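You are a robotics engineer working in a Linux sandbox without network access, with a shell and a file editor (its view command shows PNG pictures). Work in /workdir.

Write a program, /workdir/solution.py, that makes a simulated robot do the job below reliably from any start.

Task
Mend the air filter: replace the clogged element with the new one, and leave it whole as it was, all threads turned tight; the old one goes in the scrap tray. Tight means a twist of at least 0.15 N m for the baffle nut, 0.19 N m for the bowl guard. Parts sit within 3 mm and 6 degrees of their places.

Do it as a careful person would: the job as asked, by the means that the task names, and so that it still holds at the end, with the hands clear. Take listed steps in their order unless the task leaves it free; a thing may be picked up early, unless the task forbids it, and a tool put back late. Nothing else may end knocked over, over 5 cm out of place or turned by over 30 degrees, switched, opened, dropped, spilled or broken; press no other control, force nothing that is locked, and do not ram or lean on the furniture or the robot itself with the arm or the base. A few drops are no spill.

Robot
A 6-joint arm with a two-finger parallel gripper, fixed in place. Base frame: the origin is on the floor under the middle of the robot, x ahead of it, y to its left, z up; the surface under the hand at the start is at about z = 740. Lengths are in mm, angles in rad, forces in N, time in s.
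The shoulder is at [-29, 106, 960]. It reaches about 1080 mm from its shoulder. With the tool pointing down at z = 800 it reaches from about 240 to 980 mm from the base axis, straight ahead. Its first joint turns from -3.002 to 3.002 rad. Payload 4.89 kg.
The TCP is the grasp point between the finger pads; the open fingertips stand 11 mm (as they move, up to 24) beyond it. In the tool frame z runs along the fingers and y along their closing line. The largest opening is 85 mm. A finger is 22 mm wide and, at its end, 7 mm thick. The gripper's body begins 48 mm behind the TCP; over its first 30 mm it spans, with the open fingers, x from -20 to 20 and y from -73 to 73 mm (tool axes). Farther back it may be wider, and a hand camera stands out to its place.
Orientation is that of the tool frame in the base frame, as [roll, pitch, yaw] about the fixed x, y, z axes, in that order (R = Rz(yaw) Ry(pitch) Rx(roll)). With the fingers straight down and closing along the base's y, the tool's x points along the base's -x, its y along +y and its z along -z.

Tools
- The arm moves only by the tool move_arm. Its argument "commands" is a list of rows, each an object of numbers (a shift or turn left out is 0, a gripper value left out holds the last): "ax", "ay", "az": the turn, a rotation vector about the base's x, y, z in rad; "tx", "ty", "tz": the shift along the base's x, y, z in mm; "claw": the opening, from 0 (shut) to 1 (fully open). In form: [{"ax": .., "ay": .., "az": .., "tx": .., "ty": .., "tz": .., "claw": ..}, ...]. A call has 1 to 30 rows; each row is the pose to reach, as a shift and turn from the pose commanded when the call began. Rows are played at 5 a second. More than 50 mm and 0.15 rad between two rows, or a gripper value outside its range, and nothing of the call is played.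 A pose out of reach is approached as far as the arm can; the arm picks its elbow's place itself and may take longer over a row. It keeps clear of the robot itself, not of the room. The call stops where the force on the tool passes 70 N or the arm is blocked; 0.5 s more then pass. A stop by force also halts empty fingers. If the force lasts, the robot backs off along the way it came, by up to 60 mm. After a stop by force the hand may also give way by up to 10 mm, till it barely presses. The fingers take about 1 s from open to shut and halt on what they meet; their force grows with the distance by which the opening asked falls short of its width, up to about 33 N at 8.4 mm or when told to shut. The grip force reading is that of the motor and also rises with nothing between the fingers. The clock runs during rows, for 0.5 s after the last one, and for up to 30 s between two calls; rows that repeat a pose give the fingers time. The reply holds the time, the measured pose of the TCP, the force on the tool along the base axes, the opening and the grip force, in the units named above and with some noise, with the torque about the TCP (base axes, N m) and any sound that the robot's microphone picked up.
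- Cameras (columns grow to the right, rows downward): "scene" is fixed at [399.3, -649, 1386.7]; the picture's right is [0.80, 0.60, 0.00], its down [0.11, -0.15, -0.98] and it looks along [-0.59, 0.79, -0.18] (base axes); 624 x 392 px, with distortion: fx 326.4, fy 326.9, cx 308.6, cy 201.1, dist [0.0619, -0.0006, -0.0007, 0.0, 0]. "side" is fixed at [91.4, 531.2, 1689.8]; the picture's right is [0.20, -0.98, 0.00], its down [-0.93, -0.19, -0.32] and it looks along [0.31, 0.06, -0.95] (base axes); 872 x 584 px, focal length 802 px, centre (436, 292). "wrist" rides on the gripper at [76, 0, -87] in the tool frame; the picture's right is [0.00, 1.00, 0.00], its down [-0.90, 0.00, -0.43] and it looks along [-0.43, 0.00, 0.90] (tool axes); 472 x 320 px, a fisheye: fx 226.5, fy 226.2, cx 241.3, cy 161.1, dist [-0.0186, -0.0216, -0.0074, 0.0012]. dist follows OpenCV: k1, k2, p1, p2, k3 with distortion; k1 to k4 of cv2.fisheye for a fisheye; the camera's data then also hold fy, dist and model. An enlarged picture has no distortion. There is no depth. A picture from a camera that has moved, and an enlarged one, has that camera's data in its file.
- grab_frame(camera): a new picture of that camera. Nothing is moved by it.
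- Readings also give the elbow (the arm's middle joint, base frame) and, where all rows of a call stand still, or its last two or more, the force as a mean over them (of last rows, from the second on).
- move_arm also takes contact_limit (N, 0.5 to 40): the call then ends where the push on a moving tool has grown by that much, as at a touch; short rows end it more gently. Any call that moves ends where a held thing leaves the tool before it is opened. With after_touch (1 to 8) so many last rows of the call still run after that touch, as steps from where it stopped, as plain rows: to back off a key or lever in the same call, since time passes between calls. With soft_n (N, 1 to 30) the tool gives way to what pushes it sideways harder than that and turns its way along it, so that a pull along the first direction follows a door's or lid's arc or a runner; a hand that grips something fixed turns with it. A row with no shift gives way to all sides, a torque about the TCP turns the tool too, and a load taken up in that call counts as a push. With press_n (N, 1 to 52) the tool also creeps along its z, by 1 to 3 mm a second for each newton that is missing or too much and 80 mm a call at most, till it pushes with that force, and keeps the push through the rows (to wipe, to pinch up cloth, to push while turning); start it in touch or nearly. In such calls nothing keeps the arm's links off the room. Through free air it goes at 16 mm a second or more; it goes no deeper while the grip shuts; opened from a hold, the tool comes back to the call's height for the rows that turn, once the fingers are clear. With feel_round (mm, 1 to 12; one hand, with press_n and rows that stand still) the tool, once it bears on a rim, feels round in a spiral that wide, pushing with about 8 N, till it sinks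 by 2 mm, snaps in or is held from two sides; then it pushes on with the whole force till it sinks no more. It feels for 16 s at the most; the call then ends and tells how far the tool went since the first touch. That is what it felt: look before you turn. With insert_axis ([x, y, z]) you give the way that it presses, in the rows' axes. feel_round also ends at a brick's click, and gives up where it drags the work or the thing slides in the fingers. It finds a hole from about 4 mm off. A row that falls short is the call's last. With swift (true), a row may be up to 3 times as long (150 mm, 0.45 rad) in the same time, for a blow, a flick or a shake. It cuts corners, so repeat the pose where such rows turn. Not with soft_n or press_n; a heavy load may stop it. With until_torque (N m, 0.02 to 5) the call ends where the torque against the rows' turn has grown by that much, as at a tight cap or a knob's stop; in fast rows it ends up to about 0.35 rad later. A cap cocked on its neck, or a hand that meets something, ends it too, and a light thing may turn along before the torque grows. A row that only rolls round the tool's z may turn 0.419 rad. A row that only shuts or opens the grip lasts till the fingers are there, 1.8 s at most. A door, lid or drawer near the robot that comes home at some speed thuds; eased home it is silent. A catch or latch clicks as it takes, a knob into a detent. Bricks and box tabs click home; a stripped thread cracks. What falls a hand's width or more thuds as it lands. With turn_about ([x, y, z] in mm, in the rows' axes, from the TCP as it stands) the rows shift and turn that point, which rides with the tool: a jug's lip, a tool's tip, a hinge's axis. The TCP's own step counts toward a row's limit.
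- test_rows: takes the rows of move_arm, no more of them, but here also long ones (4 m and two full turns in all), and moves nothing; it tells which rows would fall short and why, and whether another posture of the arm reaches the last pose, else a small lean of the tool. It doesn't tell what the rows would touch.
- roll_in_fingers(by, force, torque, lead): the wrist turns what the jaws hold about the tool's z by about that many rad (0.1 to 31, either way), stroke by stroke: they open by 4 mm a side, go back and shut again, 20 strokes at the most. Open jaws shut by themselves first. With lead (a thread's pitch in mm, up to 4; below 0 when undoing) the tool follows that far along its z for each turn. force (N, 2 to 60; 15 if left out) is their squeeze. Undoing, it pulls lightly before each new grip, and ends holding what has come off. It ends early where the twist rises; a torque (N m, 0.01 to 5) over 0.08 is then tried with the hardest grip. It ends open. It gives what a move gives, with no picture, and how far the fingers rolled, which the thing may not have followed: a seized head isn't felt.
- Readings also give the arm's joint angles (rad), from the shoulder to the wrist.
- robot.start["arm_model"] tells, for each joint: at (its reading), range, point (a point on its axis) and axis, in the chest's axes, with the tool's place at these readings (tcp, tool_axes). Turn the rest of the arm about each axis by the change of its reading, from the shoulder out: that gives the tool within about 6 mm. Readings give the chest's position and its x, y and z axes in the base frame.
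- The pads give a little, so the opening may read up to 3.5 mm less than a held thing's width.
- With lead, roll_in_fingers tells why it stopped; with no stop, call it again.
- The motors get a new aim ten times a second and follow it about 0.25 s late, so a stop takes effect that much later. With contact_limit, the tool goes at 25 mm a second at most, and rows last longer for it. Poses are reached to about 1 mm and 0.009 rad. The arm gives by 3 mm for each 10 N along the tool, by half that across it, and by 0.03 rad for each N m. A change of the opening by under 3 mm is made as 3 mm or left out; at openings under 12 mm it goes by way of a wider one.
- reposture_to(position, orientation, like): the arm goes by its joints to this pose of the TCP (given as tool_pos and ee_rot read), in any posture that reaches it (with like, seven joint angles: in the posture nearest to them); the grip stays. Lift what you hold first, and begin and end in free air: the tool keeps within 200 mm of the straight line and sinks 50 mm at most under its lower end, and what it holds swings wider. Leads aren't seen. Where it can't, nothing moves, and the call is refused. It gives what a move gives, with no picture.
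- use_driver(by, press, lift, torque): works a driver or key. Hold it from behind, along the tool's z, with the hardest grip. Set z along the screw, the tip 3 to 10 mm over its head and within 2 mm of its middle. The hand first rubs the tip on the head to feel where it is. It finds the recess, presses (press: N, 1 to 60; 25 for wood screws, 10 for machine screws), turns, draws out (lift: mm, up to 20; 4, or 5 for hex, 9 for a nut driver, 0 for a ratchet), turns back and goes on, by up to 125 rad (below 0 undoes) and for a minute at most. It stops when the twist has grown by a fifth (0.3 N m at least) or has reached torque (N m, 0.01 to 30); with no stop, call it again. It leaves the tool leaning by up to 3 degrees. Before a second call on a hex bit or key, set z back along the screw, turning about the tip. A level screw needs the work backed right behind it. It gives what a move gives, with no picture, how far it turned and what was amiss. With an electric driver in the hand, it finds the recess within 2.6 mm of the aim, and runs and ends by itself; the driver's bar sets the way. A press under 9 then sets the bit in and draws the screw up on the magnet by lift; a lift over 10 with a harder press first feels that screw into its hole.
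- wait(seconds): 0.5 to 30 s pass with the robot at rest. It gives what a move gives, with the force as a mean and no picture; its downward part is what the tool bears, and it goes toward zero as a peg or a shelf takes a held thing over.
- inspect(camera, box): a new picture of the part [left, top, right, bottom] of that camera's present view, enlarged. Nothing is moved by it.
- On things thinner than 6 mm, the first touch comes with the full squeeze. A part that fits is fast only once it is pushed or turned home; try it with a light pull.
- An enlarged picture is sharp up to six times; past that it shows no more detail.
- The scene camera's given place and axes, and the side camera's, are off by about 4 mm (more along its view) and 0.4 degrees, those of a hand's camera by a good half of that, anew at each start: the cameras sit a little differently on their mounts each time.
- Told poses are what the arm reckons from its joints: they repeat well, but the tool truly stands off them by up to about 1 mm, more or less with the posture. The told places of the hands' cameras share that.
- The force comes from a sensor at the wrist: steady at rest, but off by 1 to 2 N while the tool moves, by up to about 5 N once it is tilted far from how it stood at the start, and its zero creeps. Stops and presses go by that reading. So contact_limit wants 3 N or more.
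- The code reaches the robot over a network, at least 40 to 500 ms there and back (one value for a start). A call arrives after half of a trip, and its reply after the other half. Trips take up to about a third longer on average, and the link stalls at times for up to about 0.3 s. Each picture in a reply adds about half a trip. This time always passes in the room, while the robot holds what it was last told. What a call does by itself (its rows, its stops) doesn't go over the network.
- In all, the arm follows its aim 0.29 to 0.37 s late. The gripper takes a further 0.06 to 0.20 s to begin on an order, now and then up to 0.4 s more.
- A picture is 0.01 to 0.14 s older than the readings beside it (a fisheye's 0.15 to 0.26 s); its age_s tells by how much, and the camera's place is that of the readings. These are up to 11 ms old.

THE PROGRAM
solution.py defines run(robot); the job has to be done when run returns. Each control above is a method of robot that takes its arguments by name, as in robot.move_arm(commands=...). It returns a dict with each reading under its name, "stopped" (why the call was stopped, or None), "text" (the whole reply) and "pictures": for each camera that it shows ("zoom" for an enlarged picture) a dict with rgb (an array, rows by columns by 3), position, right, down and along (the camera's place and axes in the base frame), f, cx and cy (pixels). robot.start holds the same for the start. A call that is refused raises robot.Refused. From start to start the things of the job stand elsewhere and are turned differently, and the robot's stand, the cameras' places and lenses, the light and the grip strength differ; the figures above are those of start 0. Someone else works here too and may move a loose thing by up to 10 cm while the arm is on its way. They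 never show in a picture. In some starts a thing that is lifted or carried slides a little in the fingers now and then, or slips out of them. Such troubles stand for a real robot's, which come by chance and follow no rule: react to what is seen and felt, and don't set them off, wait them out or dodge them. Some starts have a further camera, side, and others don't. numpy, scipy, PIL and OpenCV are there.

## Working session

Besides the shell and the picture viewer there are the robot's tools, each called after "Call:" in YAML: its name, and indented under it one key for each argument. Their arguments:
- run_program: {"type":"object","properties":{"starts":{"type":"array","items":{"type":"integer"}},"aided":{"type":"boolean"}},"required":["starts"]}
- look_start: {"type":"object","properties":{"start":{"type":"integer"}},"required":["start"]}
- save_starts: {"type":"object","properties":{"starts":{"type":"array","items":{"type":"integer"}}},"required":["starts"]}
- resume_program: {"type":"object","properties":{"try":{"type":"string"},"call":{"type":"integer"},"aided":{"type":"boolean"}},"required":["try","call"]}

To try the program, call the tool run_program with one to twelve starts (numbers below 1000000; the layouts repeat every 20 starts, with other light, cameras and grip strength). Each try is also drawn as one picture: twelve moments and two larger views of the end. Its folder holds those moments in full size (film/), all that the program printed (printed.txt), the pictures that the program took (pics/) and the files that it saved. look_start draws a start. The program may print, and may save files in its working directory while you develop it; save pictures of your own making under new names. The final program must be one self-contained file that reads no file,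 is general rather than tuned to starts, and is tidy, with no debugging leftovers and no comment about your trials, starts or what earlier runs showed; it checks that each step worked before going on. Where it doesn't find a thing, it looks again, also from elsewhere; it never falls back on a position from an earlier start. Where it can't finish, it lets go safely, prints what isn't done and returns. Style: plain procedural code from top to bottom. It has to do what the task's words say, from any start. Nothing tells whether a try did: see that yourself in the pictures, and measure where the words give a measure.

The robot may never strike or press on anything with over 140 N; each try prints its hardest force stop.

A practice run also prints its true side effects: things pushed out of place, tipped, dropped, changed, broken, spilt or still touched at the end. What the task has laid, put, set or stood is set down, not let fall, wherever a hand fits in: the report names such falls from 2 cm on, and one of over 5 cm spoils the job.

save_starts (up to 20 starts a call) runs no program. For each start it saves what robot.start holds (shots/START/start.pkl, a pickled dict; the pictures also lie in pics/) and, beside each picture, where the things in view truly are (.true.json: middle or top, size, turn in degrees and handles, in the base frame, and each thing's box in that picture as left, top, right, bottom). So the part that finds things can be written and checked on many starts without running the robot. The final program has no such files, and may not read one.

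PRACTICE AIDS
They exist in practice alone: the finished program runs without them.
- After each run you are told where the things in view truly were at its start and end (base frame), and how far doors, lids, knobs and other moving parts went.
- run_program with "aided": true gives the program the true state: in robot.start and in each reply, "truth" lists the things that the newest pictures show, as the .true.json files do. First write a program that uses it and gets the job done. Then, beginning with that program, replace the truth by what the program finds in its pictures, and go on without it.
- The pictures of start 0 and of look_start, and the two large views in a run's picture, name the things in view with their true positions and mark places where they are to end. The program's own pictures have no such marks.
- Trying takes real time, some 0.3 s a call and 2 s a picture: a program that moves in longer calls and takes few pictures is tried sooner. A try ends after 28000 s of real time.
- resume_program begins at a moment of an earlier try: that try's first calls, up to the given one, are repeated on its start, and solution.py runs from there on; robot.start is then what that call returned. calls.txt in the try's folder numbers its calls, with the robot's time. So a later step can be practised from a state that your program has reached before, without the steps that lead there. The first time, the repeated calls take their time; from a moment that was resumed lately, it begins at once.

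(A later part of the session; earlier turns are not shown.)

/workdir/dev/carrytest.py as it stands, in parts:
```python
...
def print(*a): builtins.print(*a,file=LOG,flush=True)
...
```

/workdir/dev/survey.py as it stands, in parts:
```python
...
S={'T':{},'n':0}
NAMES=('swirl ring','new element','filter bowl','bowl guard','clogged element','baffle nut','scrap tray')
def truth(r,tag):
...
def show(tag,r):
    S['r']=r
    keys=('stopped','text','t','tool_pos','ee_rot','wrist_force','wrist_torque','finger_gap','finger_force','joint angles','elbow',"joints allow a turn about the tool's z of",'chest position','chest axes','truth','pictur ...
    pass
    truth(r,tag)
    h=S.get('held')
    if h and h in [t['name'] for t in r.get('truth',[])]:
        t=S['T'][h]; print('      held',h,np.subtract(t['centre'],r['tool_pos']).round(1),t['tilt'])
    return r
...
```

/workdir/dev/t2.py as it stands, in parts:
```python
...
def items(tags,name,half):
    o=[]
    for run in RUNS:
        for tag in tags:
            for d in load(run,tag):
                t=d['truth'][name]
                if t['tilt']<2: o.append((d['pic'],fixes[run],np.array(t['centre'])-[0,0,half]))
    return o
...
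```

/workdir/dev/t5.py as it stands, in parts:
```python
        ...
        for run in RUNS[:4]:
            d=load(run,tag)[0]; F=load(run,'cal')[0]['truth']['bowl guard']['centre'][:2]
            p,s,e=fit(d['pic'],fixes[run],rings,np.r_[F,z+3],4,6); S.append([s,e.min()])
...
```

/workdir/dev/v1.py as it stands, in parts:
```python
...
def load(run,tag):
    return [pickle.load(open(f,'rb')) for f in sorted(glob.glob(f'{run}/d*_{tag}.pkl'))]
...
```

View /workdir/view/m.png

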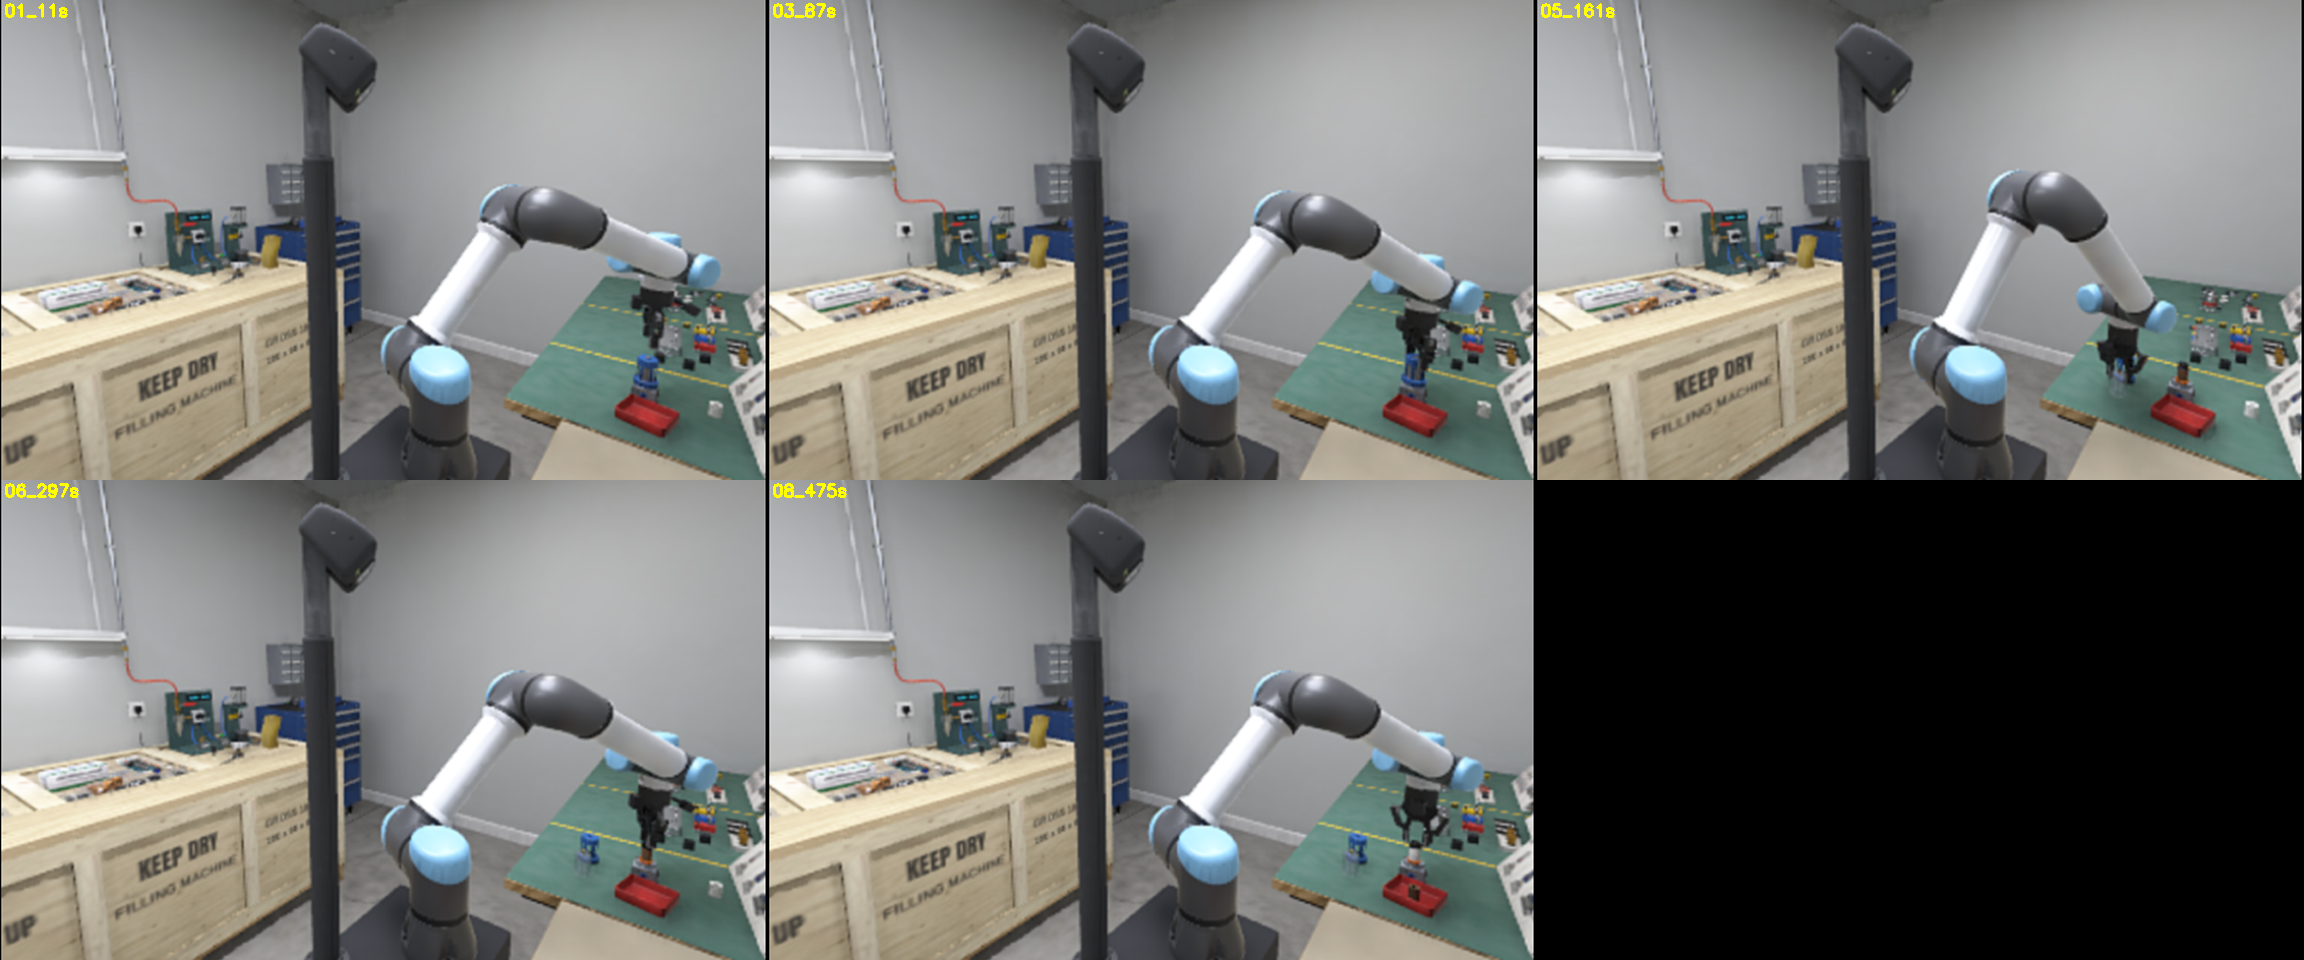

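```bash
cd /workdir; cat > dev/main.py <<'EOF'
"""Replace the clogged element of the air filter, working from the hand camera.

Guard, bowl and nut come off and are stood on free mat, the clogged element goes into the scrap
tray, and the filter is built up again round the new element. Every step begins with a look, so
a step that suffers a setback is simply begun again. Lengths are in mm, angles in rad.
"""
import cv2
import numpy as np
from scipy.optimize import least_squares
from scipy.spatial.transform import Rotation

BENCH = 740.0
OVERHEAD = BENCH + 340
UP = np.array([0.0, 0.0, 1.0])
FINGERS_DOWN = Rotation.from_euler("xyz", [np.pi, 0, np.pi])
MAT_RGB = np.array([0.44, 0.59, 0.53], np.float32)
TRAY_SIDE, TRAY_RIM, TRAY_FLOOR = 110, 30, 4

# The plan of the room on which things are sought and obstacles are drawn.
CELL = 3.0
PLAN = np.dstack(np.meshgrid(*[np.arange(-1200, 1200, CELL)] * 2))

# A part's place is that of its foot, the middle of its lower face.
#   seat: the foot's height over the bench in the whole filter; over: what the foot has to clear
#   grip: the TCP's height over the foot; width: the opening when it is held there
#   travel: the length of its thread; twist: how tight it is made, in N m
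#   rims: arcs seen from above as (radius, height, from, to), in degrees from the camera's side
GUARD, BOWL, NUT, OLD, NEW = "bowl guard", "filter bowl", "baffle nut", "clogged element", "new element"
ELEMENT = dict(radius=12.5, height=34, seat=52, over=98, grip=34, width=24, claw=0.55,
               rims=[(12.5, 33, 100, 180), (5.5, 32, 0, 180), (12.5, 0.7, 0, 65)])
PARTS = {
    GUARD: dict(colour="blue", radius=29, height=78, seat=38, over=120, grip=72, width=47, claw=0.9,
                pitch=2, travel=6, twist=0.3,
                rims=[(24, 76, 100, 180), (6.5, 78, 0, 180), (28.7, 1, 0, 65)]),
    BOWL: dict(colour="pale", radius=22, height=76, seat=44, over=102, grip=64, width=39, claw=0.75,
               rims=[(19, 64.6, 100, 180), (4.4, 75, 0, 180), (19.2, 64, 0, 80)]),
    NUT: dict(colour="black", radius=15, height=16, seat=86, over=98, grip=30, width=23, claw=0.55,
              pitch=1, travel=6, twist=0.25,
              rims=[(12, 15.6, 100, 180), (4.3, 16, 0, 180), (14.5, 0.2, 0, 65)]),
    OLD: dict(ELEMENT, colour="brown"),
    NEW: dict(ELEMENT, colour="white"),
}

state = {}


class Setback(Exception):
    """A check has failed; the step has to be begun again."""


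def at(place, z):
    return np.array([place[0], place[1], z], float)


def distance(a, b):
    return float(np.linalg.norm(np.subtract(a[:2], b[:2])))


def bearing(place):
    """The direction from the arm's first joint to a place."""
    return float(np.arctan2(place[1] - state["base"][1], place[0] - state["base"][0]))


def heading(angle):
    return np.array([np.cos(angle), np.sin(angle), 0.0])


# ---------------------------------------------------------------- pictures

def camera(picture, error=None):
    """A picture's eye point and axes, corrected by the error of the camera's mounting."""
    error = state["mount error"] if error is None else error
    axes = np.column_stack([picture["right"], picture["down"], picture["along"]])
    return picture["position"] + axes @ error[:3], axes @ Rotation.from_rotvec(error[3:]).as_matrix()


def project(picture, points):
    eye, axes = camera(picture)
    x, y, z = np.moveaxis((points - eye) @ axes, -1, 0)
    if picture.get("model") == "fisheye":
        off_axis = np.hypot(x, y) + 1e-9
        angle = np.minimum(np.arctan2(off_axis, z), 1.35)
        scale = angle * np.polyval([*picture["dist"][::-1], 1], angle ** 2) / off_axis
    else:
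        scale = 1 / z
    return np.stack([picture["cx"] + picture["f"] * scale * x,
                     picture["cy"] + picture.get("fy", picture["f"]) * scale * y], -1)


def sample(picture, image, points):
    """The values of an image made from the picture at a table of points in space."""
    return cv2.remap(image.astype(np.float32), project(picture, points).astype(np.float32), None,
                     cv2.INTER_LINEAR)


def plan_view(picture, image, z):
    return sample(picture, image, np.dstack([PLAN, np.full(PLAN.shape[:2], z)]))


def wide_picture():
    state["wide"] = state["robot"].grab_frame(camera="wrist")["pictures"]["wrist"]
    state["wide pose"] = tool_pose()
    return state["wide"]


def close_up(point, reach):
    """An enlarged picture of what lies within reach of a point, or None if that is out of view."""
    (then, turn_then), (now, turn_now) = state["wide pose"], tool_pose()
    seen_as = then + (turn_then * turn_now.inv()).apply(point - now)
    wide = state["wide"]
    pixel = project(wide, seen_as)
    size = np.array(wide["rgb"].shape[1::-1])
    if np.any(pixel < 10) or np.any(pixel > size - 10):
        return None
    half = max(30, wide["f"] * reach / np.linalg.norm(seen_as - wide["position"]))
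    box = np.r_[np.maximum(pixel - half, 0), np.minimum(pixel + half, size)]
    return state["robot"].inspect(camera="wrist", box=[int(edge) for edge in box])["pictures"]["zoom"]


def colours(picture):
    """Masks of the colours that matter, with the green mat as the reference for light and tint."""
    rgb = cv2.GaussianBlur(picture["rgb"].astype(np.float32) / 255, (0, 0), 0.7)
    hue, saturation, value = cv2.split(cv2.cvtColor(rgb, cv2.COLOR_RGB2HSV))
    green = (hue > 120) & (hue < 190) & (saturation > 0.1) & (saturation < 0.5) & (value > 0.2)
    if picture.get("model") == "fisheye" and green.mean() > 0.03:
        state["mat rgb"] = np.median(rgb[green], axis=0)
    hue, saturation, value = cv2.split(cv2.cvtColor(rgb * MAT_RGB / state["mat rgb"], cv2.COLOR_RGB2HSV))
    return {
        "mat": (hue > 130) & (hue < 185) & (saturation > 0.15) & (saturation < 0.5) & (value > 0.22),
        "yellow": (hue > 45) & (hue <= 130) & (saturation > 0.2) & (value > 0.45),
        "red": ((hue < 10) | (hue > 340)) & (saturation > 0.35) & (value > 0.25),
        "blue": (hue > 198) & (hue < 235) & (saturation > 0.36) & (value > 0.25),
        "brown": (hue >= 10) & (hue < 42) & (saturation > 0.25) & (value < 0.7),
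        "pale": (hue > 172) & (hue < 250) & (saturation < 0.3) & (value > 0.5),
        "white": (saturation < 0.16) & (value > 0.5),
        "black": (saturation < 0.4) & (value < 0.33),
    }


# ---------------------------------------------------------------- finding things

def edge_tensor(picture, blur):
    image = cv2.GaussianBlur(np.log(picture["rgb"].astype(np.float32) + 25), (0, 0), blur)
    dx = cv2.Sobel(image, cv2.CV_32F, 1, 0) * blur / 8
    dy = cv2.Sobel(image, cv2.CV_32F, 0, 1) * blur / 8
    return np.dstack([(dx * dx).sum(2), (dx * dy).sum(2), (dy * dy).sum(2)])


def rim_points(name, towards):
    """Points of an upright part's visible rims, from its foot, and the rims' directions there."""
    points, tangents = [], []
    for radius, height, first, last in PARTS[name]["rims"]:
        angle = np.radians(np.linspace(first, last, 16))
        angle = towards + np.r_[angle, -angle]
        points.append(np.column_stack([radius * np.cos(angle), radius * np.sin(angle), height + 0 * angle]))
        tangents.append(np.column_stack([-np.sin(angle), np.cos(angle), 0 * angle]))
    return np.vstack(points), np.vstack(tangents)


def fit_rims(picture, name, foot, span, depth):
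    """The foot, within span sideways and depth in height, at which the rims lie best on edges.

    Also gives how well each rim matches there, from 0 to 1.
    """
    eye = camera(picture)[0]
    ray = foot + UP * PARTS[name]["height"] - eye
    pixels_per_mm = picture["f"] / np.linalg.norm(ray)
    step = min(span / 8, 1.5)
    while True:
        points, tangents = rim_points(name, np.arctan2(eye[1] - foot[1], eye[0] - foot[0]))
        along = project(picture, foot + points + tangents / 10) - project(picture, foot + points)
        u, v = (along / np.linalg.norm(along, axis=1, keepdims=True)).T
        shifts = np.arange(-span, span + step / 2, step)
        x, y, z = [a.reshape(-1, 1) for a in np.meshgrid(shifts, shifts, np.linspace(-depth, depth, 9 if depth else 1))]
        feet = foot + np.hstack([x, y, 0 * z]) + z * ray / ray[2]
        tensor = sample(picture, edge_tensor(picture, max(1.5, 0.8 * step * pixels_per_mm)), feet[:, None] + points)
        across = tensor[..., 0] * v * v - 2 * tensor[..., 1] * u * v + tensor[..., 2] * u * u
        strength = np.sqrt(tensor[..., 0] + tensor[..., 2]) + 1e-6
        match = (across / strength ** 2) ** 2 * strength / (strength + 0.04)
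        best = match.mean(1).argmax()
        foot = feet[best]
        if step < 0.15:
            return foot, match[best].reshape(len(PARTS[name]["rims"]), -1).mean(1)
        span, step, depth = 1.6 * step, 0.4 * step, 0.4 * depth


def recognise(picture, name, guess, span, depth):
    """The foot of the part if the close-up shows it upright near the guess, else None."""
    part = PARTS[name]
    foot, match = fit_rims(picture, name, guess, span, depth)
    radius, height = part["rims"][0][:2]
    face = np.array([[foot + UP * height + 0.75 * radius * heading(a) for a in np.linspace(0, 6.2, 24)]])
    coloured = sample(picture, colours(picture)[part["colour"]], face).mean()
    if match.mean() > 0.48 and match.min() > 0.3 and (coloured > 0.3 or name == BOWL):
        return foot
    return None


def measure(name, guess, span=8, depth=0):
    part = PARTS[name]
    picture = close_up(guess + UP * 0.6 * part["height"], part["radius"] + 0.25 * part["height"] + span + 4)
    return None if picture is None else recognise(picture, name, guess, span, depth)


def disc_sum(image, radius):
    size = 2 * int(round(radius / CELL)) + 1
    return cv2.filter2D(image, -1, cv2.getStructuringElement(cv2.MORPH_ELLIPSE, (size, size)).astype(np.float32))


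def ring_mean(image, inner, outer):
    ones = np.ones((1, 1), np.float32)
    return (disc_sum(image, outer) - disc_sum(image, inner)) / (disc_sum(ones, outer) - disc_sum(ones, inner))


def likely_places(picture, name, z, near=None):
    """Where patches of the part's colour and size stand out from the mat, likeliest first."""
    part = PARTS[name]
    masks = colours(picture)
    level = z + 0.75 * part["height"]
    colour, mat = plan_view(picture, masks[part["colour"]], level), plan_view(picture, masks["mat"], level)
    radius = part["rims"][0][0]
    inside = ring_mean(colour, 0, radius)
    score = inside * (1 + ring_mean(mat - colour, 1.6 * radius, 2.6 * radius)) * (inside > 0.3)
    if near is not None:
        away = np.linalg.norm(PLAN - near[:2], axis=2)
        score *= np.clip(1.2 - (away / 330) ** 2, 0, 1)
    places = []
    while len(places) < 4 and score.max() > 0.4:
        places.append(at(PLAN[np.unravel_index(score.argmax(), score.shape)], z))
        score[np.linalg.norm(PLAN - places[-1][:2], axis=2) < 2.5 * radius] = 0
    return places


def find_tray(picture):
    """The corners of the red scrap tray by the filter, or None if not all of it is in view."""
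    red = plan_view(picture, colours(picture)["red"], BENCH + TRAY_RIM) > 0.5
    red &= np.linalg.norm(PLAN - state["filter"][:2], axis=2) < 400
    count, labels, stats, _ = cv2.connectedComponentsWithStats(red.astype(np.uint8))
    for label in 1 + np.argsort(-stats[1:, cv2.CC_STAT_AREA])[:3]:
        box = cv2.minAreaRect(PLAN[labels == label].astype(np.float32))
        if all(abs(side - TRAY_SIDE) < 22 for side in box[1]):
            return cv2.boxPoints(box).astype(float)
    return None


# ---------------------------------------------------------------- room to move

def cell(points):
    return np.clip(np.round((np.asarray(points)[..., :2] - PLAN[0, 0]) / CELL).astype(int), 0, len(PLAN) - 1)


def map_bench(pictures):
    """Give a height to all that stays where it is. What is not seen to be mat counts as a steep hill."""
    free = np.zeros(PLAN.shape[:2], np.uint8)
    for picture in pictures:
        masks = colours(picture)
        free |= plan_view(picture, masks["mat"] | masks["yellow"], BENCH) > 0.5
    cv2.fillConvexPoly(free, cell(state["tray"] + 0.3 * (state["tray"] - state["tray"].mean(0))), 1)
    cv2.circle(free, cell(state["places"][NEW]).tolist(), int(24 / CELL), 1, -1)
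    taken = cv2.morphologyEx(1 - free, cv2.MORPH_OPEN, np.ones((3, 3), np.uint8))
    state["fixtures"] = np.minimum(20 * taken + 2 * CELL * cv2.distanceTransform(taken, cv2.DIST_L2, 5), 280)
    near_filter = np.linalg.norm(PLAN - state["filter"][:2], axis=2) < 75
    state["fixtures"][near_filter] = np.minimum(state["fixtures"][near_filter], PARTS[OLD]["seat"])


def obstacles(without):
    """The height over the bench of everything but the named part."""
    heights = state["fixtures"].copy()
    layer = np.zeros_like(heights)
    cv2.fillConvexPoly(layer, cell(state["tray"]), TRAY_RIM)
    discs = [(state["filter"], 8, PARTS[OLD]["over"])]
    discs += [(foot, PARTS[name]["radius"], foot[2] + PARTS[name]["height"] - BENCH)
              for name, foot in state["places"].items() if name != without]
    for place, radius, height in sorted(discs, key=lambda disc: disc[2]):
        cv2.circle(layer, cell(place).tolist(), int(np.ceil(radius / CELL)), float(height), -1)
    return np.maximum(heights, layer)


def grown(heights, margin):
    size = 2 * int(margin / CELL) + 1
    return cv2.dilate(heights, cv2.getStructuringElement(cv2.MORPH_ELLIPSE, (size, size)))


def hand_points(opening):
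    """Points of the fingers, the gripper's body and the camera, in the tool frame."""
    half = opening / 2
    boxes = [((-11, 11), (half, half + 8), 22), ((-13, 13), (half, half + 22), -10),
             ((-20, 20), (0, 73), -48), ((-45, 45), (0, 45), -78), ((55, 100), (0, 25), -72)]
    return np.array([(x, side * y, z) for xs, ys, z in boxes for side in (-1, 1)
                     for x in np.linspace(*xs, 4) for y in np.linspace(*ys, 6)])


def overlap(heights, points):
    """How far the deepest of the points lies under the top of the obstacles."""
    column, row = cell(points).T
    return float((BENCH + heights[row, column] - points[:, 2]).max())


def free_spot(name):
    """A place on the mat with room for the hand round the part, near the filter and well in reach."""
    room = CELL * cv2.distanceTransform((obstacles(name) == 0).astype(np.uint8), cv2.DIST_L2, 5)
    reach = np.linalg.norm(PLAN - state["base"], axis=2)
    cost = (np.linalg.norm(PLAN - state["filter"][:2], axis=2) + 8 * np.maximum(70 - room, 0)
            + 3 * np.maximum(np.abs(reach - 600) - 200, 0))
    cost[(room < PARTS[name]["radius"] + 20) | (np.abs(reach - 600) > 260)] = np.inf
    if np.isinf(cost.min()):
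        raise Setback("there is no free place on the mat")
    return at(PLAN[np.unravel_index(cost.argmin(), cost.shape)], BENCH)


# ---------------------------------------------------------------- moving

def orientation(yaw, lean):
    """The tool with its camera on the side opposite to the yaw, its fingers leaning towards the yaw."""
    return Rotation.from_euler("yz", [-lean, yaw]) * FINGERS_DOWN


def tool_pose():
    return np.array(state["reply"]["tool_pos"]), Rotation.from_euler("xyz", state["reply"]["ee_rot"])


def aim_as_measured():
    """Take the measured pose for the commanded one, with the yaw counted as the wrist has turned."""
    state["aim"], state["turn"] = tool_pose()
    _, closing, fingers = state["turn"].as_matrix().T
    yaw = np.arctan2(-closing[0], closing[1])
    joints = state["reply"]["joint angles"]
    state["yaw"] = yaw + 2 * np.pi * round((joints[0] - joints[-1] - yaw) / (2 * np.pi))
    lean = np.arctan2(fingers @ heading(yaw), -fingers[2])
    state["lean"] = lean if abs(lean) > 0.06 else 0.0


def holds(name):
    return abs(state["reply"]["finger_gap"] - PARTS[name]["width"]) < 4.5


def check_hold():
    name = state["held"]
    if name and not holds(name):
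        state["held"] = None
        state["places"][name] = at(tool_pose()[0], BENCH)
        raise Setback(f"the {name} has slipped out of the fingers")


def row(position, turn):
    values = np.r_[position - state["aim"], (turn * state["turn"].inv()).as_rotvec()]
    return dict(zip(("tx", "ty", "tz", "ax", "ay", "az"), map(float, values)))


def move(position, yaw=None, lean=None, step=35, **options):
    """Go straight to a pose and come to rest there. Tells whether a touch ended the move."""
    start = np.r_[state["aim"], state["yaw"], state["lean"]]
    end = np.r_[position, start[3] if yaw is None else yaw, start[4] if lean is None else lean]
    count = 1 + int(max(np.linalg.norm((end - start)[:3]) / step, np.linalg.norm((end - start)[3:]) / 0.1))
    poses = list(np.linspace(start, end, count + 1)[1:])
    for first in range(0, count, 28):
        piece = poses[first:first + 28]
        rows = [row(pose[:3], orientation(*pose[3:])) for pose in piece + piece[-1:] * 2]
        state["reply"] = state["robot"].move_arm(commands=rows, **options)
        aim, state["yaw"], state["lean"] = piece[-1][:3], *piece[-1][3:]
        missed = tool_pose()[0] - aim
        state["aim"], state["turn"] = aim + 0.3 * missed, orientation(state["yaw"], state["lean"])
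        if state["reply"]["stopped"] or np.linalg.norm(missed) > 3:
            aim_as_measured()
        check_hold()
        if state["reply"]["stopped"]:
            return True
    return False


def set_claw(claw):
    state["reply"] = state["robot"].move_arm(commands=[dict(claw=claw)])


def travel(position, yaw=None, lean=0.0):
    """Go up, across and down to a pose, just high enough for the hand and its load to clear everything."""
    yaw = bearing(position) if yaw is None else yaw
    points = hand_points(state["reply"]["finger_gap"])
    if state["held"]:
        part = PARTS[state["held"]]
        points = np.vstack([points] + [UP * part["grip"] + share * part["radius"] * heading(angle)
                                       for share in (0, 0.5, 1) for angle in np.linspace(0, 6.2, 12)])
    heights = grown(obstacles(state["held"]), 12)
    path = np.linspace(np.r_[at(state["aim"], 0), state["yaw"], state["lean"]], np.r_[at(position, 0), yaw, lean], 40)
    clear = 15 + max(overlap(heights, pose[:3] + orientation(*pose[3:]).apply(points)) for pose in path)
    level = max(clear, min(state["aim"][2], position[2]))
    route = [(at(state["aim"], level), None, None)] if state["aim"][2] < level - 1 else []
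    route += [(at(position, max(level, position[2])), yaw, lean)]
    route += [(position, yaw, lean)] if position[2] < level - 1 else []
    for pose in route:
        if move(*pose):
            raise Setback("the arm was stopped on its way")


def in_reach(positions, turn):
    rows = [row(position, turn) for position in positions]
    return not state["robot"].test_rows(commands=rows).get("would fall short")


# ---------------------------------------------------------------- looking about

def viewpoints():
    """Poses from which the bench round the filter is seen, the best one first."""
    centre, yaw = state["filter"], bearing(state["filter"])
    return [(at(centre - back * heading(yaw) + side * heading(yaw + np.pi / 2), BENCH + height), yaw + turn)
            for back, side, height, turn in ((60, 0, 300, 0), (10, 0, 290, 1.2), (10, 0, 290, -1.2),
                                             (200, 0, 300, 0), (60, 150, 300, 0), (60, -150, 300, 0))]


def calibrate(guess):
    """Look at the guard from several sides; that gives its axis and the error of the camera's mounting."""
    yaw = bearing(guess)
    top = guess[2] + PARTS[GUARD]["height"]
    state["mount error"] = np.zeros(6)
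    views = []
    for turn, height in ((0, 105), (2.1, 60), (0, 60), (-2.1, 60), (0, 20)):
        move(at(guess, top + height), yaw + turn)
        picture = close_up(guess + UP * 47, 60)
        foot = recognise(picture, GUARD, guess, 8, 8)
        if foot is not None:
            eye, axes = camera(picture)
            views.append((picture, (foot + UP * PARTS[GUARD]["height"] - eye) @ axes))
            guess = at(foot, guess[2]) if len(views) == 1 else guess
    if len(views) < 4:
        raise Setback("the filter was not seen clearly enough")

    def misfit(unknown):
        terms = [unknown[:3] / 2.5, unknown[3:6] / 0.005]
        for picture, seen in views:
            eye, axes = camera(picture, unknown[:6])
            off = (at(unknown[6:], top) - eye) @ axes - seen
            terms.append(4 * off - 3 * seen * (off @ seen) / (seen @ seen))
        return np.concatenate(terms)

    solution = least_squares(misfit, np.r_[np.zeros(6), guess[:2]]).x
    state["mount error"], state["filter"] = solution[:6], at(solution[6:], BENCH)


def find_filter():
    """Fly over the green mat until the blue guard is seen, and measure it."""
    mat = plan_view(state["wide"], colours(state["wide"])["mat"], BENCH) > 0.5
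    mat &= np.linalg.norm(PLAN - state["base"], axis=2) < 900
    first = bearing(np.median(PLAN[mat], axis=0) if mat.any() else state["aim"])
    seat = BENCH + PARTS[GUARD]["seat"]
    move(at(state["aim"], OVERHEAD))
    for yaw in np.clip(first + np.array([0, 0.4, 0.8, -0.4, -0.8, -1.4, -2, 1.4, 2]), -1.9, 1.9):
        for angle in np.linspace(bearing(state["aim"]), yaw, 2 + int(abs(yaw - bearing(state["aim"]))))[1:]:
            move(at(state["base"], OVERHEAD) + 620 * heading(angle), angle, 0)
        for guess in likely_places(wide_picture(), GUARD, seat):
            foot = measure(GUARD, guess, 24)
            if foot is not None and distance(foot, state["base"]) < 880:
                move(at(foot, BENCH + 290), bearing(foot))
                calibrate(foot)
                for name in (GUARD, BOWL, NUT, OLD):
                    state["places"][name] = seat_of(name)
                return
    raise Setback("the filter was not found")


def seat_of(name):
    return state["filter"] + UP * PARTS[name]["seat"]


def spot_part(picture, name):
    """Note where a part stands on the bench, if the wide picture shows it. Tells whether it does."""
    for guess in likely_places(picture, name, BENCH, state["places"].get(name, state["filter"])):
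        foot = measure(name, guess, 0.6 * PARTS[name]["radius"] + 4)
        if foot is not None:
            state["places"][name] = foot
            return True
    return False


def survey():
    """Find the scrap tray and the new element, and map the bench."""
    pictures = []
    move(at(state["aim"], BENCH + 300))
    for position, yaw in viewpoints():
        move(position, yaw)
        pictures.append(wide_picture())
        if state["tray"] is None:
            state["tray"] = find_tray(pictures[-1])
        if NEW not in state["places"]:
            spot_part(pictures[-1], NEW)
        if len(pictures) >= 4 and state["tray"] is not None and NEW in state["places"]:
            map_bench(pictures)
            return
    raise Setback("the scrap tray or the new element was not found")


def look_round():
    """See from above whether the tray and the loose parts are still where they were."""
    travel(*viewpoints()[0])
    picture = wide_picture()
    tray = find_tray(picture)
    if tray is not None:
        state["tray"] = tray
    for name, foot in list(state["places"].items()):
        if foot[2] == BENCH and all(distance(foot, place) > 15 for place in likely_places(picture, name, BENCH, foot)):
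            spot_part(picture, name)


def search(name):
    for position, yaw in viewpoints():
        travel(position, yaw)
        if spot_part(wide_picture(), name):
            return
    raise Setback(f"the {name} was not found")


def on_filter(name, turns=(0, 0.9, -0.9)):
    """The foot of the part if it is seen on the filter from any of these sides, else None."""
    seat = seat_of(name)
    for turn in turns:
        travel(seat + UP * (PARTS[name]["height"] + 60), bearing(seat) + turn)
        foot = measure(name, seat + UP * 4, 8, 9)
        if foot is not None:
            return foot
    return None


# ---------------------------------------------------------------- handling the parts

def close_on(name):
    set_claw(0)
    if not holds(name):
        raise Setback(f"the fingers have missed the {name}")
    state["held"] = name


def let_go(name):
    state["held"] = None
    set_claw(PARTS[name]["claw"])


def roll(name, direction, **options):
    """Turn a part along the whole of its thread. Tells why that ended, if anything ended it."""
    part = PARTS[name]
    state["held"] = None
    rolled = 0
    while rolled < 2 * np.pi * (part["travel"] + 4) / part["pitch"]:
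        state["reply"] = state["robot"].roll_in_fingers(by=direction * 30, lead=direction * part["pitch"], **options)
        aim_as_measured()
        if state["reply"]["stopped"]:
            return state["reply"]["stopped"]
        rolled += max(abs(state["reply"]["fingers rolled"]), 3)
    return ""


def lift_off(name, foot):
    """Take a part that is on the filter, undoing its thread if it has one, and lift it clear."""
    part = PARTS[name]
    foot = seat_of(name) if foot[2] < seat_of(name)[2] + 3 else at(state["filter"], foot[2])
    set_claw(part["claw"])
    if move(foot + UP * part["grip"], step=5, contact_limit=6):
        raise Setback(f"the fingers met something on their way to the {name}")
    if "pitch" in part and "come off" not in roll(name, -1, force=40):
        raise Setback(f"the {name} has not come off its thread")
    close_on(name)
    if move(at(state["aim"], BENCH + part["over"] + part["grip"] + 15), step=5, contact_limit=15):
        let_go(name)
        raise Setback(f"the {name} is stuck")


def choose_grasp(name, foot):
    """The yaw and lean at which the hand has room round a standing part and the arm reaches it."""
    part = PARTS[name]
    heights = obstacles(name)
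    maps = [grown(heights, margin) for margin in (3, 9, 15)]
    points = hand_points(85 * part["claw"])
    options = []
    for lean in (0, 0.1, 0.2, 0.3, 0.45, 0.6):
        for turn in np.linspace(-1.5, 1.5, 13) if lean == 0 else np.linspace(-0.75, 0.75, 7):
            pose = orientation(bearing(foot) + turn, lean)
            hand = grasp_point(name, foot, pose) + pose.apply(points)
            crowding = sum(max(overlap(heights, hand), 0) for heights in maps)
            options.append((crowding + 4 * abs(turn) + (40 + 20 * lean if lean else 0), bearing(foot) + turn, lean))
    too_far = []
    for _, yaw, lean in sorted(options):
        gain = lean * np.cos(yaw - bearing(foot))
        if all(gain > tried + 0.02 for tried in too_far):
            point = grasp_point(name, foot, orientation(yaw, lean)) + 10 * heading(bearing(foot))
            if in_reach([point + UP * 100, point], orientation(yaw, lean)):
                return yaw, lean
            too_far.append(gain)
    raise Setback(f"the {name} is out of reach")


def grasp_point(name, foot, turn):
    """The TCP that lays the fingertips on a standing part as an upright grasp would."""
    return foot + UP * (PARTS[name]["grip"] - 18) - 18 * turn.apply(UP) + UP * 11 * abs(turn.apply([1, 0, 0])[2])


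def pick_up(name):
    """Grasp a part that stands on the bench, if it is where it was last seen. Tells whether it was."""
    part = PARTS[name]
    foot = state["places"][name]
    yaw, lean = choose_grasp(name, foot)
    turn = orientation(yaw, lean)
    set_claw(part["claw"])
    travel(grasp_point(name, foot, turn) + UP * 55, yaw, lean)
    foot = measure(name, foot)
    if foot is None:
        return False
    state["places"][name] = foot
    point = grasp_point(name, foot, turn)
    move(point + UP * 40)
    touched = move(point, step=5, contact_limit=5)
    seen = None if touched else measure(name, foot)
    if seen is None or distance(seen, foot) > 3:
        move(at(state["aim"], point[2] + 55))
        return False
    close_on(name)
    return True


def set_down(name, place, yaw=None):
    """Lower the held part until it stands at a place, let go and draw the hand up."""
    point = grasp_point(name, place, orientation(bearing(place) if yaw is None else yaw, state["lean"]))
    yaw = bearing(place) if yaw is None else yaw
    travel(point + UP * 45, yaw, state["lean"])
    if not move(point + UP * 14, step=5, contact_limit=5):
        move(point - UP * 10, step=2, contact_limit=4)
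    if abs(state["aim"][2] - point[2]) > 9:
        move(at(state["aim"], point[2] + 55))
        raise Setback(f"the {name} found nothing fit to stand on")
    let_go(name)
    state["places"][name] = place
    move(at(state["aim"], point[2] + 55))


def fetch(name):
    """End with the part upright in the downward hand. A far one is first stood nearer."""
    for _ in range(6):
        if not pick_up(name):
            search(name)
        elif state["lean"]:
            set_down(name, free_spot(name))
        else:
            return
    raise Setback(f"the {name} could not be picked up")


def lower_onto_filter(name):
    """Line the held part up by how it is seen to sit in the fingers, and lower it as far as it goes."""
    part = PARTS[name]
    home = seat_of(name) + UP * part.get("travel", 0)
    travel(state["filter"] + UP * (part["over"] + part["grip"] + 15))
    foot = measure(name, tool_pose()[0] - UP * part["grip"], 6, 10)
    if foot is None:
        raise Setback(f"the {name} sits askew in the fingers")
    point = home + tool_pose()[0] - foot
    move(at(point, point[2] - home[2] + BENCH + part["over"] + 3))
    if not move(point + UP * 5, step=4, contact_limit=6):
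        move(point - UP * 5, step=1.5, contact_limit=5)
    if state["aim"][2] > point[2] + 3.5:
        move(at(state["aim"], BENCH + part["over"] + part["grip"] + 15), step=5)
        raise Setback(f"the {name} would not go down to its place")


def twist_reading():
    """The mean twist about the vertical that the wrist feels."""
    return np.mean([state["robot"].wait(seconds=0.5)["wrist_torque"][2] for _ in range(4)])


def tighten(name):
    """Turn a seated part on by small steps until the wrist feels its twist."""
    part = PARTS[name]
    set_claw(part["claw"])
    if move(seat_of(name) + UP * part["grip"], step=5, contact_limit=6):
        raise Setback(f"the fingers met something on their way to the {name}")
    rest = twist_reading()
    close_on(name)
    for _ in range(40):
        move(state["aim"], state["yaw"] - 0.015)
        if state["reply"]["wrist_torque"][2] - rest > part["twist"] and twist_reading() - rest > part["twist"] - 0.02:
            let_go(name)
            return
    let_go(name)
    raise Setback(f"the {name} does not come tight")


# ---------------------------------------------------------------- the steps of the job

def take_off(name):
    look_round()
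    foot = on_filter(name)
    if foot is not None:
        state["places"][name] = foot
        lift_off(name, foot)
        set_down(name, free_spot(name))
    if foot is None or measure(name, state["places"][name]) is None:
        search(name)


def old_element_in_tray():
    for position, yaw in viewpoints():
        travel(position, yaw)
        picture = wide_picture()
        tray = find_tray(picture)
        if tray is not None:
            state["tray"] = tray
            inside = cv2.fillConvexPoly(np.zeros(PLAN.shape[:2], np.float32), cell(tray), 1)
            brown = plan_view(picture, colours(picture)["brown"], BENCH + 20)
            return (inside * ring_mean(brown, 0, 10)).max() > 0.5
    raise Setback("the scrap tray was not found")


def scrap_old_element():
    foot = on_filter(OLD)
    if foot is not None:
        state["places"][OLD] = foot
        lift_off(OLD, foot)
    elif not old_element_in_tray():
        search(OLD)
        fetch(OLD)
    if state["held"]:
        for _ in range(4):
            middle = at(state["tray"].mean(0), BENCH + TRAY_FLOOR)
            travel(middle - 60 * heading(bearing(middle)) + UP * 150)
            tray = find_tray(wide_picture())
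            if tray is None:
                look_round()
            else:
                state["tray"] = tray
                if distance(tray.mean(0), middle) < 10:
                    break
        middle = at(state["tray"].mean(0), BENCH + TRAY_FLOOR)
        set_down(OLD, middle, choose_grasp(OLD, middle)[0])
        if not old_element_in_tray():
            raise Setback("the clogged element is not in the scrap tray")
    state["places"].pop(OLD, None)


def seated(name, foot):
    return foot is not None and distance(foot, state["filter"]) < 3.5 and abs(foot[2] - seat_of(name)[2]) < 3


def put_on(name):
    part = PARTS[name]
    foot = on_filter(name) if name in state["begun"] else None
    state["begun"].add(name)
    if not seated(name, foot):
        if foot is None:
            look_round()
            fetch(name)
        else:
            lift_off(name, foot)
        lower_onto_filter(name)
        state["places"][name] = seat_of(name)
        if "pitch" in part:
            roll(name, 1, force=15, torque=part["twist"])
        let_go(name)
        if not seated(name, on_filter(name)):
            raise Setback(f"the {name} is not in its place")
    if "pitch" in part:
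        tighten(name)


def free_the_hand():
    """Stand what is held on the mat, open the fingers and go up."""
    name = state["held"]
    for _ in range(3):
        if state["held"]:
            try:
                look_round()
                set_down(name, free_spot(name))
            except Setback:
                pass
    state["held"] = None
    set_claw(min(1, state["reply"]["finger_gap"] / 85 + 0.25))
    move(at(state["aim"], max(state["aim"][2], BENCH + 190)))


def run(robot):
    state.clear()
    state.update({"robot": robot, "reply": robot.start, "wide": robot.start["pictures"]["wrist"],
                  "base": np.array([60.0, 0.0]), "mount error": np.zeros(6), "mat rgb": MAT_RGB,
                  "places": {}, "tray": None, "held": None, "begun": set()})
    aim_as_measured()
    steps = [
        ("find the filter", find_filter),
        ("find the tray and the new element", survey),
        ("take off the bowl guard", take_off, GUARD),
        ("take off the bowl", take_off, BOWL),
        ("take off the baffle nut", take_off, NUT),
        ("scrap the clogged element", scrap_old_element),
        ("put on the new element", put_on, NEW),
        ("screw on the baffle nut", put_on, NUT),
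        ("put on the bowl", put_on, BOWL),
        ("screw on the bowl guard", put_on, GUARD),
    ]
    for number, (title, step, *arguments) in enumerate(steps):
        for _ in range(5):
            try:
                step(*arguments)
                break
            except (Setback, robot.Refused) as setback:
                print(f"{title}: {setback}")
                free_the_hand()
        else:
            print("Not done: " + "; ".join(later[0] for later in steps[number:]))
            return
    free_the_hand()
    print("The filter is mended.")
EOF
python3 - <<'EOF'
import pickle
s=pickle.load(open('/workdir/shots/3/start.pkl','rb')); print(s['arm_model']); print(s['chest position'],s['chest axes']); print({k:type(v) for k,v in s['pictures']['wrist'].items()})
EOF
grep -h "fingers rolled" runs/009_start0/printed.txt | cut -c1-420 | head; grep -rh "would fall" runs/*/printed.txt | cut -c1-500 | head -4
```

```text
{'at': [-0.11345, 0.16319, 0.0, 1.48318, 1.64742, 1.57115, -0.11345], 'range': [[-2.96706, 2.96706], [-1.65806, 1.95477], [0.0, 0.0], [0.03491, 2.86234], [-1.15192, 4.76475], [-2.96706, 2.96706], [-3.05433, 3.05433]], 'point': [[60.0, 0.0, 0.0], [75.6, 137.1, 0.0], [75.6, 137.1, 0.0], [129.4, -0.9, 419.4], [517.7, -45.1, 389.8], [532.1, 81.1, 389.8], [631.6, 69.8, 289.9]], 'axis': [[0.0, 0.0, 1.0], [0.1131, 0.9936, 0.0], [0.0, 0.0, 0.0], [0.1131, 0.9936, 0.0], [-0.1131, -0.9936, 0.0], [-0.9936, 0.1131, -0.0011], [0.001, -0.0004, -1.0]], 'slides': [False, False, False, False, False, False, False], 'tcp': [631.7, 69.7, 147.8], 'tool_axes': [[-1.0, -0.0001, -0.001], [-0.0001, 1.0, -0.0004], [0.001, -0.0004, -1.0]]}
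[-0.1, -0.1, 959.9] [[1.0, 0.0, 0.0], [0.0, 1.0, 0.0], [0.0, 0.0, 1.0]]
{'position': <class 'numpy.ndarray'>, 'right': <class 'numpy.ndarray'>, 'down': <class 'numpy.ndarray'>, 'along': <class 'numpy.ndarray'>, 'f': <class 'float'>, 'cx': <class 'float'>, 'cy': <class 'float'>, 'fy': <class 'float'>, 'dist': <class 'numpy.ndarray'>, 'model': <class 'str'>, 'age_s': <class 'float'>, 'rgb': <class 'numpy.ndarray'>}
roll t 87.1 [357.9, 680.6, 855.3] [3.14, -0.012, 0.466] F [-0.5, 0.5, -0.7] T [-0.08, -0.08, -0.01] gap 69.9 0.1  {'fingers rolled': -11.886, 'strokes': 6}
roll t 135.9 [356.9, 680.1, 863.5] [-3.131, -0.002, 0.468] F [-0.6, 0.3, -0.8] T [-0.04, -0.09, 0.0] gap 47.1 32.6 STOP it has come off its thread and is still held {'fingers rolled': -9.425, 'strokes': 4}
roll t 234.4 [357.5, 680.1, 859.2] [-3.133, 0.009, 0.457] F [-0.8, 0.3, 0.0] T [-0.04, -0.11, 0.02] gap 34.5 0.1  {'fingers rolled': -15.01, 'strokes': 6}
roll t 297.2 [357.7, 680.3, 861.7] [3.138, 0.008, 0.457] F [-1.0, 0.2, -0.6] T [-0.04, -0.13, 0.01] gap 34.5 0.1  {'fingers rolled': -12.566, 'strokes': 5}
roll t 357.2 [357.5, 680.3, 869.4] [3.13, -0.007, 0.452] F [-1.1, 0.3, -1.1] T [-0.03, -0.16, 0.01] gap 22.1 33.2 STOP it has come off its thread and is still held {'fingers rolled': -12.566, 'strokes': 5}
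roll t 475.2 [357.4, 680.7, 860.8] [3.133, 0.007, 1.506] F [-0.6, 0.7, -0.7] T [-0.08, -0.08, 0.01] gap 34.5 0.1  {'fingers rolled': 18.5, 'strokes': 7}
roll t 536.7 [357.8, 680.7, 859.1] [-3.135, 0.0, 1.508] F [-0.7, 0.5, -0.5] T [-0.07, -0.08, 0.0] gap 34.5 0.0  {'fingers rolled': 15.708, 'strokes': 6}
roll t 569.2 [357.3, 679.9, 858.3] [-3.142, -0.007, -2.196] F [-0.7, 0.6, -0.7] T [-0.08, -0.1, 0.02] gap 34.5 0.2 STOP the twist at the wrist rose to the torque asked for {'fingers rolled': 3.56, 'strokes': 4}
roll t 683.6 [357.7, 680.4, 851.7] [3.14, -0.003, 1.503] F [-0.8, 0.4, -0.7] T [-0.04, -0.12, 0.0] gap 69.9 0.0  {'fingers rolled': 18.5, 'strokes': 7}
roll t 706.4 [357.5, 680.3, 852.7] [-3.14, 0.0, -1.913] F [-1.1, 0.5, -0.5] T [-0.07, -0.18, 0.0] gap 69.9 0.1 STOP the twist at the wrist rose to the torque asked for {'fingers rolled': 0.157, 'strokes': 2}
{'stopped': None, 'text': 'would fall short: row 1 (row 1: joint 3 at its end (1 is at the shoulder); short by 436.0 mm and 0.0 rad; no clear posture reaches the last pose from here)', 'would fall short': 'row 1 (row 1: joint 3 at its end (1 is at the shoulder); short by 436.0 mm and 0.0 rad; no clear posture reaches the last pose from here)', 'truth': [{'name': 'swirl ring', 'centre': [407.0, 730.0, 788.0], 'size': [31.0, 31.0, 8.0], 'yaw': -90.0, 'tilt': 0, 'foot_top_z': [784.0, 792.0]}, {'nam
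```

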